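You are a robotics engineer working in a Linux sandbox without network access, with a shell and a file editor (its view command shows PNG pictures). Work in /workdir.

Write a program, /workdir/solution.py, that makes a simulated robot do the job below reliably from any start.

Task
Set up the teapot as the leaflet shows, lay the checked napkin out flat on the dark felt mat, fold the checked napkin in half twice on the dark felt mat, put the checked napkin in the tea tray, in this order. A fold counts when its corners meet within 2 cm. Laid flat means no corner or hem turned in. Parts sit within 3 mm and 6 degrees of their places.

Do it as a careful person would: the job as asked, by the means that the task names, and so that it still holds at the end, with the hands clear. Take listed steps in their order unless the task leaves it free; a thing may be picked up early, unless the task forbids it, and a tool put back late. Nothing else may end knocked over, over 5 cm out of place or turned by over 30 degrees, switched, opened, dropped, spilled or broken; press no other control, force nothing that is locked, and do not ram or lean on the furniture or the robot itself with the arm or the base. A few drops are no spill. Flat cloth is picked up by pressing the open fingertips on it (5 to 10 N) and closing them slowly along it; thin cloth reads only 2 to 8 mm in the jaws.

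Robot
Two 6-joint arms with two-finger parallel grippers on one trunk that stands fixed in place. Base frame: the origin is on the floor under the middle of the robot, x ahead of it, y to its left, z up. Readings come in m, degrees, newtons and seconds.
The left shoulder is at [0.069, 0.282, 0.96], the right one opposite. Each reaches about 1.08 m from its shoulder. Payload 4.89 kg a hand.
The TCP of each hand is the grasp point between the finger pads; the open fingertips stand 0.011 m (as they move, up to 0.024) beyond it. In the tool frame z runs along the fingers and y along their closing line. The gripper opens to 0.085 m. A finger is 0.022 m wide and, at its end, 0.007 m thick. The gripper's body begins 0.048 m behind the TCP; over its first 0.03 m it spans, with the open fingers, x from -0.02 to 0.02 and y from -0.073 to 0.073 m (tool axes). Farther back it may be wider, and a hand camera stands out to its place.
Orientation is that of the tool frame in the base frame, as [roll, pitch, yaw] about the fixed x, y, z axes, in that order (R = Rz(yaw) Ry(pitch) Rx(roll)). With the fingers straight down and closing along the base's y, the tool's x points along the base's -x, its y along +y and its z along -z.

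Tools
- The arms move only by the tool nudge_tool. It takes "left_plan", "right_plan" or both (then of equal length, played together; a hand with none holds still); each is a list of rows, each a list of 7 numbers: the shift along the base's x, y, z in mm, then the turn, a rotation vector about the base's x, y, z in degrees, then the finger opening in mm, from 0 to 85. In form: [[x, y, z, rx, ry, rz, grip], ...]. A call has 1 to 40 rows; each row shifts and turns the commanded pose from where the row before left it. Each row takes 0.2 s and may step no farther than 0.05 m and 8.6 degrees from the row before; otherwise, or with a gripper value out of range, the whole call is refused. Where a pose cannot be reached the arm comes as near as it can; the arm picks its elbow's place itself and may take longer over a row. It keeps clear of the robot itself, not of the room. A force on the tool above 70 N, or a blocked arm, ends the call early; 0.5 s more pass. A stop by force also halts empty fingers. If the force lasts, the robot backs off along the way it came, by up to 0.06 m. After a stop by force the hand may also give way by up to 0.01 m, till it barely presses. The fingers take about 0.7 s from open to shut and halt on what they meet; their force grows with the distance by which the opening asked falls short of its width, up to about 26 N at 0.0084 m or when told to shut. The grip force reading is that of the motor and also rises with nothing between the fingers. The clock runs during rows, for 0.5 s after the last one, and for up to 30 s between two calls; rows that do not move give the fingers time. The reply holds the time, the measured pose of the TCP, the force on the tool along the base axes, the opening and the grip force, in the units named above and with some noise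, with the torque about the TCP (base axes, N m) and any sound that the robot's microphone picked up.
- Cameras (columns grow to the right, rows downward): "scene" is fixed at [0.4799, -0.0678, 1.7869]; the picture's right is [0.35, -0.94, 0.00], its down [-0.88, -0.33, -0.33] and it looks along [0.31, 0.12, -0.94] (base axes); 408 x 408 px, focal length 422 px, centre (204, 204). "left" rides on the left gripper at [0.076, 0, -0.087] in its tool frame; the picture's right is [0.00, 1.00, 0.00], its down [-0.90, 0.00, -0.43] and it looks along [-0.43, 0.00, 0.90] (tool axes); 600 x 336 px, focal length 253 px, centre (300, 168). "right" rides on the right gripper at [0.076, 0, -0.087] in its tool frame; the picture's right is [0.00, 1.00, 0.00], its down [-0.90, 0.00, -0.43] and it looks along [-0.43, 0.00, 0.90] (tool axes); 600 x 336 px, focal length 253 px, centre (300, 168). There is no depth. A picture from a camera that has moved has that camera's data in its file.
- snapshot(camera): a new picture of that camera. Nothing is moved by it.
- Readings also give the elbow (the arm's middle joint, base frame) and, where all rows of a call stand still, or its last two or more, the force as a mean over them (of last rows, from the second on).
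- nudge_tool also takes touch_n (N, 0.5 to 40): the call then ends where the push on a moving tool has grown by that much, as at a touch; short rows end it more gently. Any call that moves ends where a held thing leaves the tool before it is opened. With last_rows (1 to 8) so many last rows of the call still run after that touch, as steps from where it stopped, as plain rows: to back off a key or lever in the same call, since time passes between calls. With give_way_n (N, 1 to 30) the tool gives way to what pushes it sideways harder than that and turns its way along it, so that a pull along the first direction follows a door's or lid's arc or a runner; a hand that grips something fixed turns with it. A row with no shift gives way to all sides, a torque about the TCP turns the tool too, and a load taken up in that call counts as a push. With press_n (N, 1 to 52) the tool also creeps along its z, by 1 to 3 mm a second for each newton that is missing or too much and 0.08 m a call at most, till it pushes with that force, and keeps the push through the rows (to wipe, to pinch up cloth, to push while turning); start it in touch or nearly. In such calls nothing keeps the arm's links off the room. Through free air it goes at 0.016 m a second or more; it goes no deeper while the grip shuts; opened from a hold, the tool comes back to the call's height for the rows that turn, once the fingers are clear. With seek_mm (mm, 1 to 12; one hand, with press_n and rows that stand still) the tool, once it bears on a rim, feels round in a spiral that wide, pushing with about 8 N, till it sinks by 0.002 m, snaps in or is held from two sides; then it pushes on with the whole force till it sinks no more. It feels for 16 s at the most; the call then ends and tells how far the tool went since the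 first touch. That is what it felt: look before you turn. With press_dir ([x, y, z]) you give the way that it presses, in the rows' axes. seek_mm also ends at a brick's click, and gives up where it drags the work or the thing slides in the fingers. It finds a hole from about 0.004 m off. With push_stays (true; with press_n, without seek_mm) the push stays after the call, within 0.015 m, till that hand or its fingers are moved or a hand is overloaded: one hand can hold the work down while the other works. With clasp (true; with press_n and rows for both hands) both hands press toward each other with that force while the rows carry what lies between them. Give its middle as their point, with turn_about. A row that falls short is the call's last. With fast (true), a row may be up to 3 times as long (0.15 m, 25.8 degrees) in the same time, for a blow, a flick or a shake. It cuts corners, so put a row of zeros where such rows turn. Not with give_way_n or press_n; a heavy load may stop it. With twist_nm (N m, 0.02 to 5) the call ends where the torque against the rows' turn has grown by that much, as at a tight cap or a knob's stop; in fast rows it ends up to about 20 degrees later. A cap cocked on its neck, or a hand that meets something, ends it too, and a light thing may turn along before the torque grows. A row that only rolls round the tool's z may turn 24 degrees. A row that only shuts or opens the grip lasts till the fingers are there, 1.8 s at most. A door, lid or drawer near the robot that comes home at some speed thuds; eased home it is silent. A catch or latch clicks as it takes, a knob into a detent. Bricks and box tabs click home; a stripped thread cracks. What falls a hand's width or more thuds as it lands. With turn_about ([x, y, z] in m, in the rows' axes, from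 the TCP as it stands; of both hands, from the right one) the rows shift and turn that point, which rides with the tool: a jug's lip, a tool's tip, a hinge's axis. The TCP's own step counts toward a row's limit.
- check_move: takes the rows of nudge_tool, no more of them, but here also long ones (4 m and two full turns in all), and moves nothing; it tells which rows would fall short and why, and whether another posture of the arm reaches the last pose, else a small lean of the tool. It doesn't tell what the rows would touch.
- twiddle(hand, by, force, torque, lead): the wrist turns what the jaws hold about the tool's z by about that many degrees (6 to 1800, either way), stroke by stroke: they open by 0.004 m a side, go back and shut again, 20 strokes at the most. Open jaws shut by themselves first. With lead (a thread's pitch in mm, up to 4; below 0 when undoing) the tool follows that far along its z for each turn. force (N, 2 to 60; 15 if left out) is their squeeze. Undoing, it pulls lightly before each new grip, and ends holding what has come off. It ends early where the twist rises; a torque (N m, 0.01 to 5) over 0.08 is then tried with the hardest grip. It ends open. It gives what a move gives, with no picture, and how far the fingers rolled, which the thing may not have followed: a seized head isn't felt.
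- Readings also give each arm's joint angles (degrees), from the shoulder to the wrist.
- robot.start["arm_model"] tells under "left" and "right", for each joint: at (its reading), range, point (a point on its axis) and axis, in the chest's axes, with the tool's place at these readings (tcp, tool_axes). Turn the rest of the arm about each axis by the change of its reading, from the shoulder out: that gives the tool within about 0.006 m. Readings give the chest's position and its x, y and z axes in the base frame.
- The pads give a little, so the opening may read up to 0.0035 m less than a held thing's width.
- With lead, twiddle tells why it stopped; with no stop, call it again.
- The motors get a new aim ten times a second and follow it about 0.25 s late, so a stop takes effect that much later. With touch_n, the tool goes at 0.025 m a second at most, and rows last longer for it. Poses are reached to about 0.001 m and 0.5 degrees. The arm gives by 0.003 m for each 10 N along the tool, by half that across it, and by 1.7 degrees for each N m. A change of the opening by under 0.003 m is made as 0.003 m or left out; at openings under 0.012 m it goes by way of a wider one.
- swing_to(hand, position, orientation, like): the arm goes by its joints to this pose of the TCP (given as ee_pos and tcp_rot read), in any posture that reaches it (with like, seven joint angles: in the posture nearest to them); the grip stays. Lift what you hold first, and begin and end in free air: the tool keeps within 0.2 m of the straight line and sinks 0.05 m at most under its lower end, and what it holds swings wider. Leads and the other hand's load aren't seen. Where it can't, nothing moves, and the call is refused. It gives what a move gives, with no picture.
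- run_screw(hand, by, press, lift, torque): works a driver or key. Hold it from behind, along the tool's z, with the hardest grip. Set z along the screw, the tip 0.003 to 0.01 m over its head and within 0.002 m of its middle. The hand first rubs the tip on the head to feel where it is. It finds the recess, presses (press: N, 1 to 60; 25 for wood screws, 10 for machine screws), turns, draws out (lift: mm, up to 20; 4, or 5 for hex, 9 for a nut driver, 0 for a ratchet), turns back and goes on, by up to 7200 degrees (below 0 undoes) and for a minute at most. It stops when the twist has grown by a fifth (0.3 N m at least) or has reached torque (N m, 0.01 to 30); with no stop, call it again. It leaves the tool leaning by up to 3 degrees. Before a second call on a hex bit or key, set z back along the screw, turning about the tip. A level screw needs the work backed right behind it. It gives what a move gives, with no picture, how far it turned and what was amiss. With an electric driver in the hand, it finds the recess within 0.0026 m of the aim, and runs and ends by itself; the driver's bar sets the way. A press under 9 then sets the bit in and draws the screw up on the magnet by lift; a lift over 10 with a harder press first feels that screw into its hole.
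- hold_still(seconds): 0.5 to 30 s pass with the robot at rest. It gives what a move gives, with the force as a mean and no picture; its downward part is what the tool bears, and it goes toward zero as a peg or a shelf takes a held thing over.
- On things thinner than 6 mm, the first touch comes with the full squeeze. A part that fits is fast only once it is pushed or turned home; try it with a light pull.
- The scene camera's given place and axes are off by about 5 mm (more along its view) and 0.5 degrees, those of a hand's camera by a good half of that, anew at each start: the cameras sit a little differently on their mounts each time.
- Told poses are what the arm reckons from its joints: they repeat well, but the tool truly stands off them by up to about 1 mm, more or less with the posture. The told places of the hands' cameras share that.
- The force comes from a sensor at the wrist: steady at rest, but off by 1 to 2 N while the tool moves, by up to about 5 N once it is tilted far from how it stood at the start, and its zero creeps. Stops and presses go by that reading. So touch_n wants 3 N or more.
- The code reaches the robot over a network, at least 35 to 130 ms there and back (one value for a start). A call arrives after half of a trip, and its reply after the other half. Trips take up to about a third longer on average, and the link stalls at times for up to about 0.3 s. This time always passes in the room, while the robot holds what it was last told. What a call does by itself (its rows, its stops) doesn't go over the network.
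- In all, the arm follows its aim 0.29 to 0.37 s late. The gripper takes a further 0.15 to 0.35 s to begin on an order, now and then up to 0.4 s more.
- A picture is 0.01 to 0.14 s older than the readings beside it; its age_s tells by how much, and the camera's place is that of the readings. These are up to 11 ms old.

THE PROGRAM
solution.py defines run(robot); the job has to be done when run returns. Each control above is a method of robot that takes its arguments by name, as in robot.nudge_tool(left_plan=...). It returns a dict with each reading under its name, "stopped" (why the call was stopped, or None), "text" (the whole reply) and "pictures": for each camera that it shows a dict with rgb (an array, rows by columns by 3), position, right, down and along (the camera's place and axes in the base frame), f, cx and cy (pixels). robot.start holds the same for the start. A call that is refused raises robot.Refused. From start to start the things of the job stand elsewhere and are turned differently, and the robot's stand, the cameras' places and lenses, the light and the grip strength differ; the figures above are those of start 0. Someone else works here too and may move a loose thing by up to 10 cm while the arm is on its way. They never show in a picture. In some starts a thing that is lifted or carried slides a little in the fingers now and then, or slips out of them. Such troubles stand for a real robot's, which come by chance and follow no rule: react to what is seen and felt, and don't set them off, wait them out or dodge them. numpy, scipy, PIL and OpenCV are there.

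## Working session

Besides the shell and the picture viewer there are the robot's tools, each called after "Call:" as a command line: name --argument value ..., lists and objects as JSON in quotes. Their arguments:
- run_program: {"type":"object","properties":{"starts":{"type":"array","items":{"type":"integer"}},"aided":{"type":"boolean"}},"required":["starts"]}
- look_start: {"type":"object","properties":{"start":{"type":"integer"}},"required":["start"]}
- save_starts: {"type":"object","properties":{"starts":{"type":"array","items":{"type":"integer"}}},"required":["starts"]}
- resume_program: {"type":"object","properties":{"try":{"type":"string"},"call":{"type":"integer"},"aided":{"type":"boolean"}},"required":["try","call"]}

Start 0 reads:
time_s: 0.0
left_ee_pos: [0.6035, 0.3219, 1.0012]
left_tcp_rot: [180.0, -0.1, 180.0]
left_contact_force: [0.0, 0.0, 0.0]
left_ft_torque: [0.0, 0.0, 0.0]
left_grip_width: 0.0853
left_gripper_force: 0.1
left_joint angles: [-3.8, 9.3, 0.0, 101.0, 110.2, 90.0, -3.8]
left_elbow: [0.1291, 0.4181, 1.379]
right_ee_pos: [0.5226, -0.2029, 1.0255]
right_tcp_rot: [-180.0, 0.0, -180.0]
right_contact_force: [0.0, 0.0, 0.0]
right_ft_torque: [0.0, 0.0, 0.0]
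right_grip_width: 0.0853
right_gripper_force: 0.0
right_joint angles: [10.0, 2.6, 0.0, 104.8, 107.4, 90.0, 10.0]
right_elbow: [0.077, -0.4101, 1.3848]
chest position: [-0.0001, -0.0, 0.9601]
chest axes: [[1.0, -0.0004, 0.0], [0.0004, 1.0, 0.0], [0.0, 0.0, 1.0]]
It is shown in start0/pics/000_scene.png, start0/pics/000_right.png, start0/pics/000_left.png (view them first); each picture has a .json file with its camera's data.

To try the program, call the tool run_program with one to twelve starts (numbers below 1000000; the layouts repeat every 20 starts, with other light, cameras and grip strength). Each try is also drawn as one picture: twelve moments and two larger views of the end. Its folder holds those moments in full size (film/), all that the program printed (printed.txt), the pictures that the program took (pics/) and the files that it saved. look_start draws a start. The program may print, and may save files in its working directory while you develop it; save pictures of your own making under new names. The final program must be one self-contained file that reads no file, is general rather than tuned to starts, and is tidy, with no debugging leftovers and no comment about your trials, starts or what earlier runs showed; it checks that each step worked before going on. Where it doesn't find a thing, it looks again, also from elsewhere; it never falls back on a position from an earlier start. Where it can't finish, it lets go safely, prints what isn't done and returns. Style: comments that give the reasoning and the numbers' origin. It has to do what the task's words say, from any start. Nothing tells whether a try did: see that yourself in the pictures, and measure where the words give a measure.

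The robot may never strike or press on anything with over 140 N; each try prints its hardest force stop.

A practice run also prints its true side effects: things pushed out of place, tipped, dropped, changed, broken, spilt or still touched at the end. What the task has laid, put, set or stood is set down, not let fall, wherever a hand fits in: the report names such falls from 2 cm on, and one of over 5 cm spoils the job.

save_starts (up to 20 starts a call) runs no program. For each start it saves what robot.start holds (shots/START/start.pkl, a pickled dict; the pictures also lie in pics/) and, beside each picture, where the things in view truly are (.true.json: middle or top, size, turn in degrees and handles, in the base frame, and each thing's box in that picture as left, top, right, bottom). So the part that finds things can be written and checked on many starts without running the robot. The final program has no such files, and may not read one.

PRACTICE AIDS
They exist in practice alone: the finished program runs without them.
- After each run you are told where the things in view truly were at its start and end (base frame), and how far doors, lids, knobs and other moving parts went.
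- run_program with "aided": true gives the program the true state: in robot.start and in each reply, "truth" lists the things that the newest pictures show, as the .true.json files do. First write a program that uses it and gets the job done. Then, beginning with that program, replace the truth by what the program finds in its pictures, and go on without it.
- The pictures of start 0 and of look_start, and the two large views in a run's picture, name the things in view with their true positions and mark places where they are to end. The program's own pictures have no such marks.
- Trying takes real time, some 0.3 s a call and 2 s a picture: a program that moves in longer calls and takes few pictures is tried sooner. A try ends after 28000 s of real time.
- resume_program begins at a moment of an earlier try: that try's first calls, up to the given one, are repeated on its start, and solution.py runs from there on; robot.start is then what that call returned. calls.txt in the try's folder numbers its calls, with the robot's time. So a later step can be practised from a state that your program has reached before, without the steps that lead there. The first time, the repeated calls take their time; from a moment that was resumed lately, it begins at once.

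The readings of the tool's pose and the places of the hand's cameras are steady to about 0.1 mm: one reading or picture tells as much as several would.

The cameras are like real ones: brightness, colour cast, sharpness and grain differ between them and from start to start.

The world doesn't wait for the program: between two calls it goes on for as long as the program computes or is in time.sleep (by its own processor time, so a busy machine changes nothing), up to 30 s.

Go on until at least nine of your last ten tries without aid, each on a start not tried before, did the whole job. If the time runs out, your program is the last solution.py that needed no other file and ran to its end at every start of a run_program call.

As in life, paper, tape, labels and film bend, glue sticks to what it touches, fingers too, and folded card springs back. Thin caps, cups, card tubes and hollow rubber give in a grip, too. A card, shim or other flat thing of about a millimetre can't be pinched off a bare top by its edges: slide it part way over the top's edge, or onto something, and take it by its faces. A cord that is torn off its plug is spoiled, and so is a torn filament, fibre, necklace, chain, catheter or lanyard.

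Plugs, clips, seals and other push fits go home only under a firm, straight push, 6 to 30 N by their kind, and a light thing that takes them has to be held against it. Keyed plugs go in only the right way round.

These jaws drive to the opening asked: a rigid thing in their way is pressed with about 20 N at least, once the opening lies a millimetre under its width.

```bash
cd /workdir; ls -laR . | head -50; cat start0/pics/*.json; nproc; python3 -V
```

```text
.:
total 16
drwxr-xr-x  4 agent agent 4096 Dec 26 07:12 .
drwxr-xr-x 22 root  root  4096 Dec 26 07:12 ..
drwxr-xr-x  2 agent agent 4096 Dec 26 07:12 pics
drwxr-xr-x  3 agent agent 4096 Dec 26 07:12 start0

./pics:
total 8
drwxr-xr-x 2 agent agent 4096 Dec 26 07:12 .
drwxr-xr-x 4 agent agent 4096 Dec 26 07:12 ..

./start0:
total 12
drwxr-xr-x 3 agent agent 4096 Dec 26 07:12 .
drwxr-xr-x 4 agent agent 4096 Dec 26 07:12 ..
drwxr-xr-x 2 agent agent 4096 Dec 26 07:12 pics

./start0/pics:
total 832
drwxr-xr-x 2 agent agent   4096 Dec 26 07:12 .
drwxr-xr-x 3 agent agent   4096 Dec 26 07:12 ..
-rw-r--r-- 1 agent agent    195 Jan  1  1970 000_left.json
-rw-r--r-- 1 agent agent 302422 Jan  1  1970 000_left.png
-rw-r--r-- 1 agent agent    193 Jan  1  1970 000_right.json
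-rw-r--r-- 1 agent agent 296011 Jan  1  1970 000_right.png
-rw-r--r-- 1 agent agent    199 Jan  1  1970 000_scene.json
-rw-r--r-- 1 agent agent 226555 Jan  1  1970 000_scene.png
{"position": [0.5283, 0.321, 1.088], "right": [0.0012, 1.0, -0.0007], "down": [0.9037, -0.0008, 0.4282], "along": [0.4282, -0.0011, -0.9037], "f": 253.0, "cx": 300.0, "cy": 168.0, "age_s": 0.044}{"position": [0.4463, -0.2025, 1.1127], "right": [0.0014, 1.0, 0.0002], "down": [0.9028, -0.0012, 0.43], "along": [0.43, -0.0005, -0.9028], "f": 253.0, "cx": 300.0, "cy": 168.0, "age_s": 0.044}{"position": [0.4799, -0.0678, 1.7869], "right": [0.3538, -0.9353, 0.0], "down": [-0.8835, -0.3342, -0.3281], "along": [0.3069, 0.1161, -0.9446], "f": 422.1, "cx": 204.0, "cy": 204.0, "age_s": 0.083}2
Python 3.13.15
```

View /workdir/start0/pics/000_scene.png

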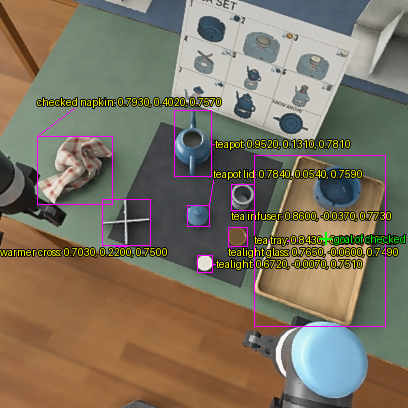

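View /workdir/start0/pics/000_left.png

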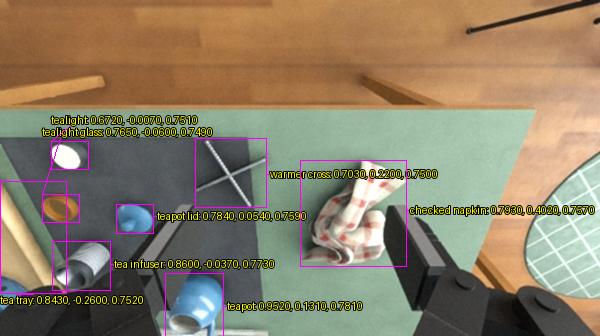

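View /workdir/start0/pics/000_right.png

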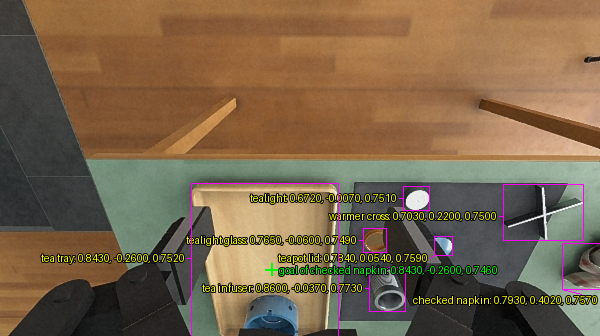

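Call:
save_starts --starts '[0,1,2,3,4,5,6,7,8,9,10,11,12,13,14,15,16,17,18,19]'

```text
shots/0: start.pkl, pics/000_scene.true.json, pics/000_right.true.json, pics/000_left.true.json
shots/1: start.pkl, pics/000_scene.true.json, pics/000_right.true.json, pics/000_left.true.json
shots/2: start.pkl, pics/000_scene.true.json, pics/000_right.true.json, pics/000_left.true.json
shots/3: start.pkl, pics/000_scene.true.json, pics/000_right.true.json, pics/000_left.true.json
shots/4: start.pkl, pics/000_scene.true.json, pics/000_right.true.json, pics/000_left.true.json
shots/5: start.pkl, pics/000_scene.true.json, pics/000_right.true.json, pics/000_left.true.json
shots/6: start.pkl, pics/000_scene.true.json, pics/000_right.true.json, pics/000_left.true.json
shots/7: start.pkl, pics/000_scene.true.json, pics/000_right.true.json, pics/000_left.true.json
shots/8: start.pkl, pics/000_scene.true.json, pics/000_right.true.json, pics/000_left.true.json
shots/9: start.pkl, pics/000_scene.true.json, pics/000_right.true.json, pics/000_left.true.json
shots/10: start.pkl, pics/000_scene.true.json, pics/000_right.true.json, pics/000_left.true.json
shots/11: start.pkl, pics/000_scene.true.json, pics/000_right.true.json, pics/000_left.true.json
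shots/12: start.pkl, pics/000_scene.true.json, pics/000_right.true.json, pics/000_left.true.json
shots/13: start.pkl, pics/000_scene.true.json, pics/000_right.true.json, pics/000_left.true.json
shots/14: start.pkl, pics/000_scene.true.json, pics/000_right.true.json, pics/000_left.true.json
shots/15: start.pkl, pics/000_scene.true.json, pics/000_right.true.json, pics/000_left.true.json
shots/16: start.pkl, pics/000_scene.true.json, pics/000_right.true.json, pics/000_left.true.json
shots/17: start.pkl, pics/000_scene.true.json, pics/000_right.true.json, pics/000_left.true.json
shots/18: start.pkl, pics/000_scene.true.json, pics/000_right.true.json, pics/000_left.true.json
shots/19: start.pkl, pics/000_scene.true.json, pics/000_right.true.json, pics/000_left.true.json
```

Call:
look_start --start 1

```text
time_s: 0.0
left_ee_pos: [0.635, 0.2417, 1.0663]
left_tcp_rot: [180.0, 0.0, 180.0]
left_contact_force: [0.0, 0.0, 0.0]
left_ft_torque: [0.0, 0.0, 0.0]
left_grip_width: 0.0851
left_gripper_force: 0.0
left_joint angles: [4.3, 13.6, 0.0, 85.8, 99.4, 90.0, 4.3]
left_elbow: [0.1598, 0.4051, 1.3731]
right_ee_pos: [0.5878, -0.2185, 1.025]
right_tcp_rot: [-180.0, 0.0, -180.0]
right_contact_force: [0.0, 0.0, 0.0]
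right_ft_torque: [0.0, 0.0, 0.0]
right_grip_width: 0.0851
right_gripper_force: 0.0
right_joint angles: [7.2, 9.9, 0.0, 96.6, 106.5, 90.0, 7.2]
right_elbow: [0.132, -0.4039, 1.3789]
chest position: [-0.0, -0.0, 0.9601]
chest axes: [[1.0, -0.0004, 0.0], [0.0004, 1.0, 0.0], [0.0, 0.0, 1.0]]
pictures: runs/002_start1/pics/000_scene.png, runs/002_start1/pics/000_right.png, runs/002_start1/pics/000_left.png
```

```bash
cd /workdir; cat shots/0/pics/000_scene.true.json; echo; python3 -c "
import pickle
s=pickle.load(open('shots/0/start.pkl','rb'))
for k,v in s.items():
    if k!='pictures': print(k,':',v)
print({k:(type(v)) for k,v in s['pictures']['scene'].items()})
"; pip list 2>/dev/null; free -g
```

```text
{"time_s": 0.0, "things": [{"name": "tealight glass", "centre": [0.765, -0.06, 0.749], "size": [0.047, 0.047, 0.013], "yaw": -12.0, "tilt": 0, "foot_top_z": [0.743, 0.756], "box": [228, 227, 247, 246]}, {"name": "tealight", "centre": [0.672, -0.007, 0.751], "size": [0.038, 0.038, 0.016], "yaw": 19.0, "tilt": 0, "foot_top_z": [0.743, 0.759], "box": [197, 255, 212, 272]}, {"name": "warmer cross", "centre": [0.703, 0.22, 0.75], "size": [0.12, 0.12, 0.014], "yaw": 25.0, "tilt": 0, "foot_top_z": [0.743, 0.757], "box": [102, 199, 150, 245]}, {"name": "teapot", "centre": [0.952, 0.131, 0.781], "size": [0.175, 0.099, 0.076], "yaw": -160.0, "tilt": 0, "foot_top_z": [0.743, 0.819], "box": [174, 110, 211, 176]}, {"name": "tea infuser", "centre": [0.86, -0.037, 0.773], "size": [0.055, 0.055, 0.06], "yaw": 97.0, "tilt": 0, "foot_top_z": [0.743, 0.803], "box": [231, 184, 254, 210]}, {"name": "teapot lid", "centre": [0.784, 0.054, 0.759], "size": [0.056, 0.056, 0.033], "yaw": -47.0, "tilt": 0, "foot_top_z": [0.743, 0.776], "box": [187, 205, 209, 226]}, {"name": "checked napkin", "centre":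 [0.793, 0.402, 0.757], "corners": [[0.844, 0.32, 0.784], [0.89, 0.434, 0.743], [0.72, 0.49, 0.741], [0.683, 0.416, 0.743]], "top_z": 0.794, "own_corners": [[0.72, 0.49, 0.741], [0.764, 0.375, 0.743], [0.844, 0.32, 0.784], [0.82, 0.459, 0.741]], "lies_open": 0.3, "box": [37, 136, 112, 204]}, {"name": "dark felt mat", "top": [0.828, 0.07, 0.743], "size": [0.36, 0.36], "yaw": 180.0}, {"name": "tea tray", "top": [0.843, -0.26, 0.746], "size": [0.372, 0.222], "yaw": 180.0}, {"name": "tea tray", "centre": [0.843, -0.26, 0.752], "size": [0.24, 0.39, 0.024], "yaw": -90.0, "tilt": 0, "foot_top_z": [0.74, 0.764], "box": [254, 155, 385, 326]}]}
stopped : None
text : time_s: 0.0
left_ee_pos: [0.6035, 0.3219, 1.0012]
left_tcp_rot: [180.0, -0.1, 180.0]
left_contact_force: [0.0, 0.0, 0.0]
left_ft_torque: [0.0, 0.0, 0.0]
left_grip_width: 0.0853
left_gripper_force: 0.1
left_joint angles: [-3.8, 9.3, 0.0, 101.0, 110.2, 90.0, -3.8]
left_elbow: [0.1291, 0.4181, 1.379]
right_ee_pos: [0.5226, -0.2029, 1.0255]
right_tcp_rot: [-180.0, 0.0, -180.0]
right_contact_force: [0.0, 0.0, 0.0]
right_ft_torque: [0.0, 0.0, 0.0]
right_grip_width: 0.0853
right_gripper_force: 0.0
right_joint angles: [10.0, 2.6, 0.0, 104.8, 107.4, 90.0, 10.0]
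right_elbow: [0.077, -0.4101, 1.3848]
chest position: [-0.0001, -0.0, 0.9601]
chest axes: [[1.0, -0.0004, 0.0], [0.0004, 1.0, 0.0], [0.0, 0.0, 1.0]]
time_s : 0.0
left_ee_pos : [0.6035, 0.3219, 1.0012]
left_tcp_rot : [180.0, -0.1, 180.0]
left_contact_force : [0.0, 0.0, 0.0]
left_ft_torque : [0.0, 0.0, 0.0]
left_grip_width : 0.0853
left_gripper_force : 0.1
left_joint angles : [-3.8, 9.3, 0.0, 101.0, 110.2, 90.0, -3.8]
left_elbow : [0.1291, 0.4181, 1.379]
right_ee_pos : [0.5226, -0.2029, 1.0255]
right_tcp_rot : [-180.0, 0.0, -180.0]
right_contact_force : [0.0, 0.0, 0.0]
right_ft_torque : [0.0, 0.0, 0.0]
right_grip_width : 0.0853
right_gripper_force : 0.0
right_joint angles : [10.0, 2.6, 0.0, 104.8, 107.4, 90.0, 10.0]
right_elbow : [0.077, -0.4101, 1.3848]
chest position : [-0.0001, -0.0, 0.9601]
chest axes : [[1.0, -0.0004, 0.0], [0.0004, 1.0, 0.0], [0.0, 0.0, 1.0]]
arm_model : {'left': {'at': [-3.85, 9.28, 0.0, 101.0, 110.19, 89.99, -3.85], 'range': [[-170.0, 170.0], [-95.0, 112.0], [0.0, 0.0], [2.0, 164.0], [-66.0, 273.0], [-170.0, 170.0], [-175.0, 175.0]], 'point': [[0.06, 0.42, 0.0], [0.0693, 0.2823, 0.0], [0.0693, 0.2823, 0.0], [0.1289, 0.4176, 0.4194], [0.4957, 0.4423, 0.2835], [0.5043, 0.3156, 0.2835], [0.6039, 0.3223, 0.1834]], 'axis': [[0.0, 0.0, -1.0], [-0.0671, 0.9977, 0.0], [0.0, 0.0, 0.0], [-0.0671, 0.9977, 0.0], [0.0671, -0.9977, 0.0], [0.9977, 0.0671, -0.0017], [0.0017, 0.0004, 1.0]], 'slides': [False, False, False, False, False, False, False], 'tcp': [0.6036, 0.3222, 0.0413], 'tool_axes': [[-1.0, 0.0, 0.0017], [0.0, 1.0, -0.0004], [-0.0017, -0.0004, -1.0]]}, 'right': {'at': [9.96, 2.55, 0.0, 104.83, 107.43, 89.98, 9.96], 'range': [[-170.0, 170.0], [-95.0, 112.0], [0.0, 0.0], [2.0, 164.0], [-66.0, 273.0], [-170.0, 170.0], [-175.0, 175.0]], 'point': [[0.06, -0.42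, 0.0], [0.0361, -0.2841, 0.0], [0.0361, -0.2841, 0.0], [0.0775, -0.4098, 0.4246], [0.4459, -0.3451, 0.3074], [0.4239, -0.2201, 0.3074], [0.5225, -0.2027, 0.2075]], 'axis': [[0.0, 0.0, 1.0], [-0.1729, 0.9849, 0.0], [0.0, 0.0, 0.0], [-0.1729, 0.9849, 0.0], [0.1729, -0.9849, 0.0], [-0.9849, -0.1729, -0.0007], [0.0007, 0.0005, -1.0]], 'slides': [False, False, False, False, False, False, False], 'tcp': [0.5226, -0.2026, 0.0655], 'tool_axes': [[-1.0, 0.0001, -0.0007], [0.0001, 1.0, 0.0005], [0.0007, 0.0005, -1.0]]}}
{'position': <class 'numpy.ndarray'>, 'right': <class 'numpy.ndarray'>, 'down': <class 'numpy.ndarray'>, 'along': <class 'numpy.ndarray'>, 'f': <class 'float'>, 'cx': <class 'float'>, 'cy': <class 'float'>, 'age_s': <class 'float'>, 'rgb': <class 'numpy.ndarray'>}
               total        used        free      shared  buff/cache   available
Mem:               3           0           3           0           0           3
Swap:              0           0           0
```

```bash
cd /workdir; mkdir -p v; python3 -c "
import pickle,cv2,numpy as np
ims=[]
for i in range(20):
    s=pickle.load(open(f'shots/{i}/start.pkl','rb'))
    im=s['pictures']['scene']['rgb'][:,:,::-1].copy()
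    cv2.putText(im,str(i),(5,25),0,1,(0,255,255),2)
    ims.append(im)
for k in range(2):
    a=ims[k*10:k*10+10]+[np.zeros_like(ims[0])]*2
    cv2.imwrite(f'v/sc{k}.png',np.vstack([np.hstack(a[r*4:r*4+4]) for r in range(3)]))
s=pickle.load(open(f'shots/0/start.pkl','rb'))
cv2.imwrite('v/s0.png',cv2.resize(s['pictures']['scene']['rgb'][:,:,::-1],None,fx=3.5,fy=3.5,interpolation=cv2.INTER_CUBIC))
"
```

```text
(no output)
```

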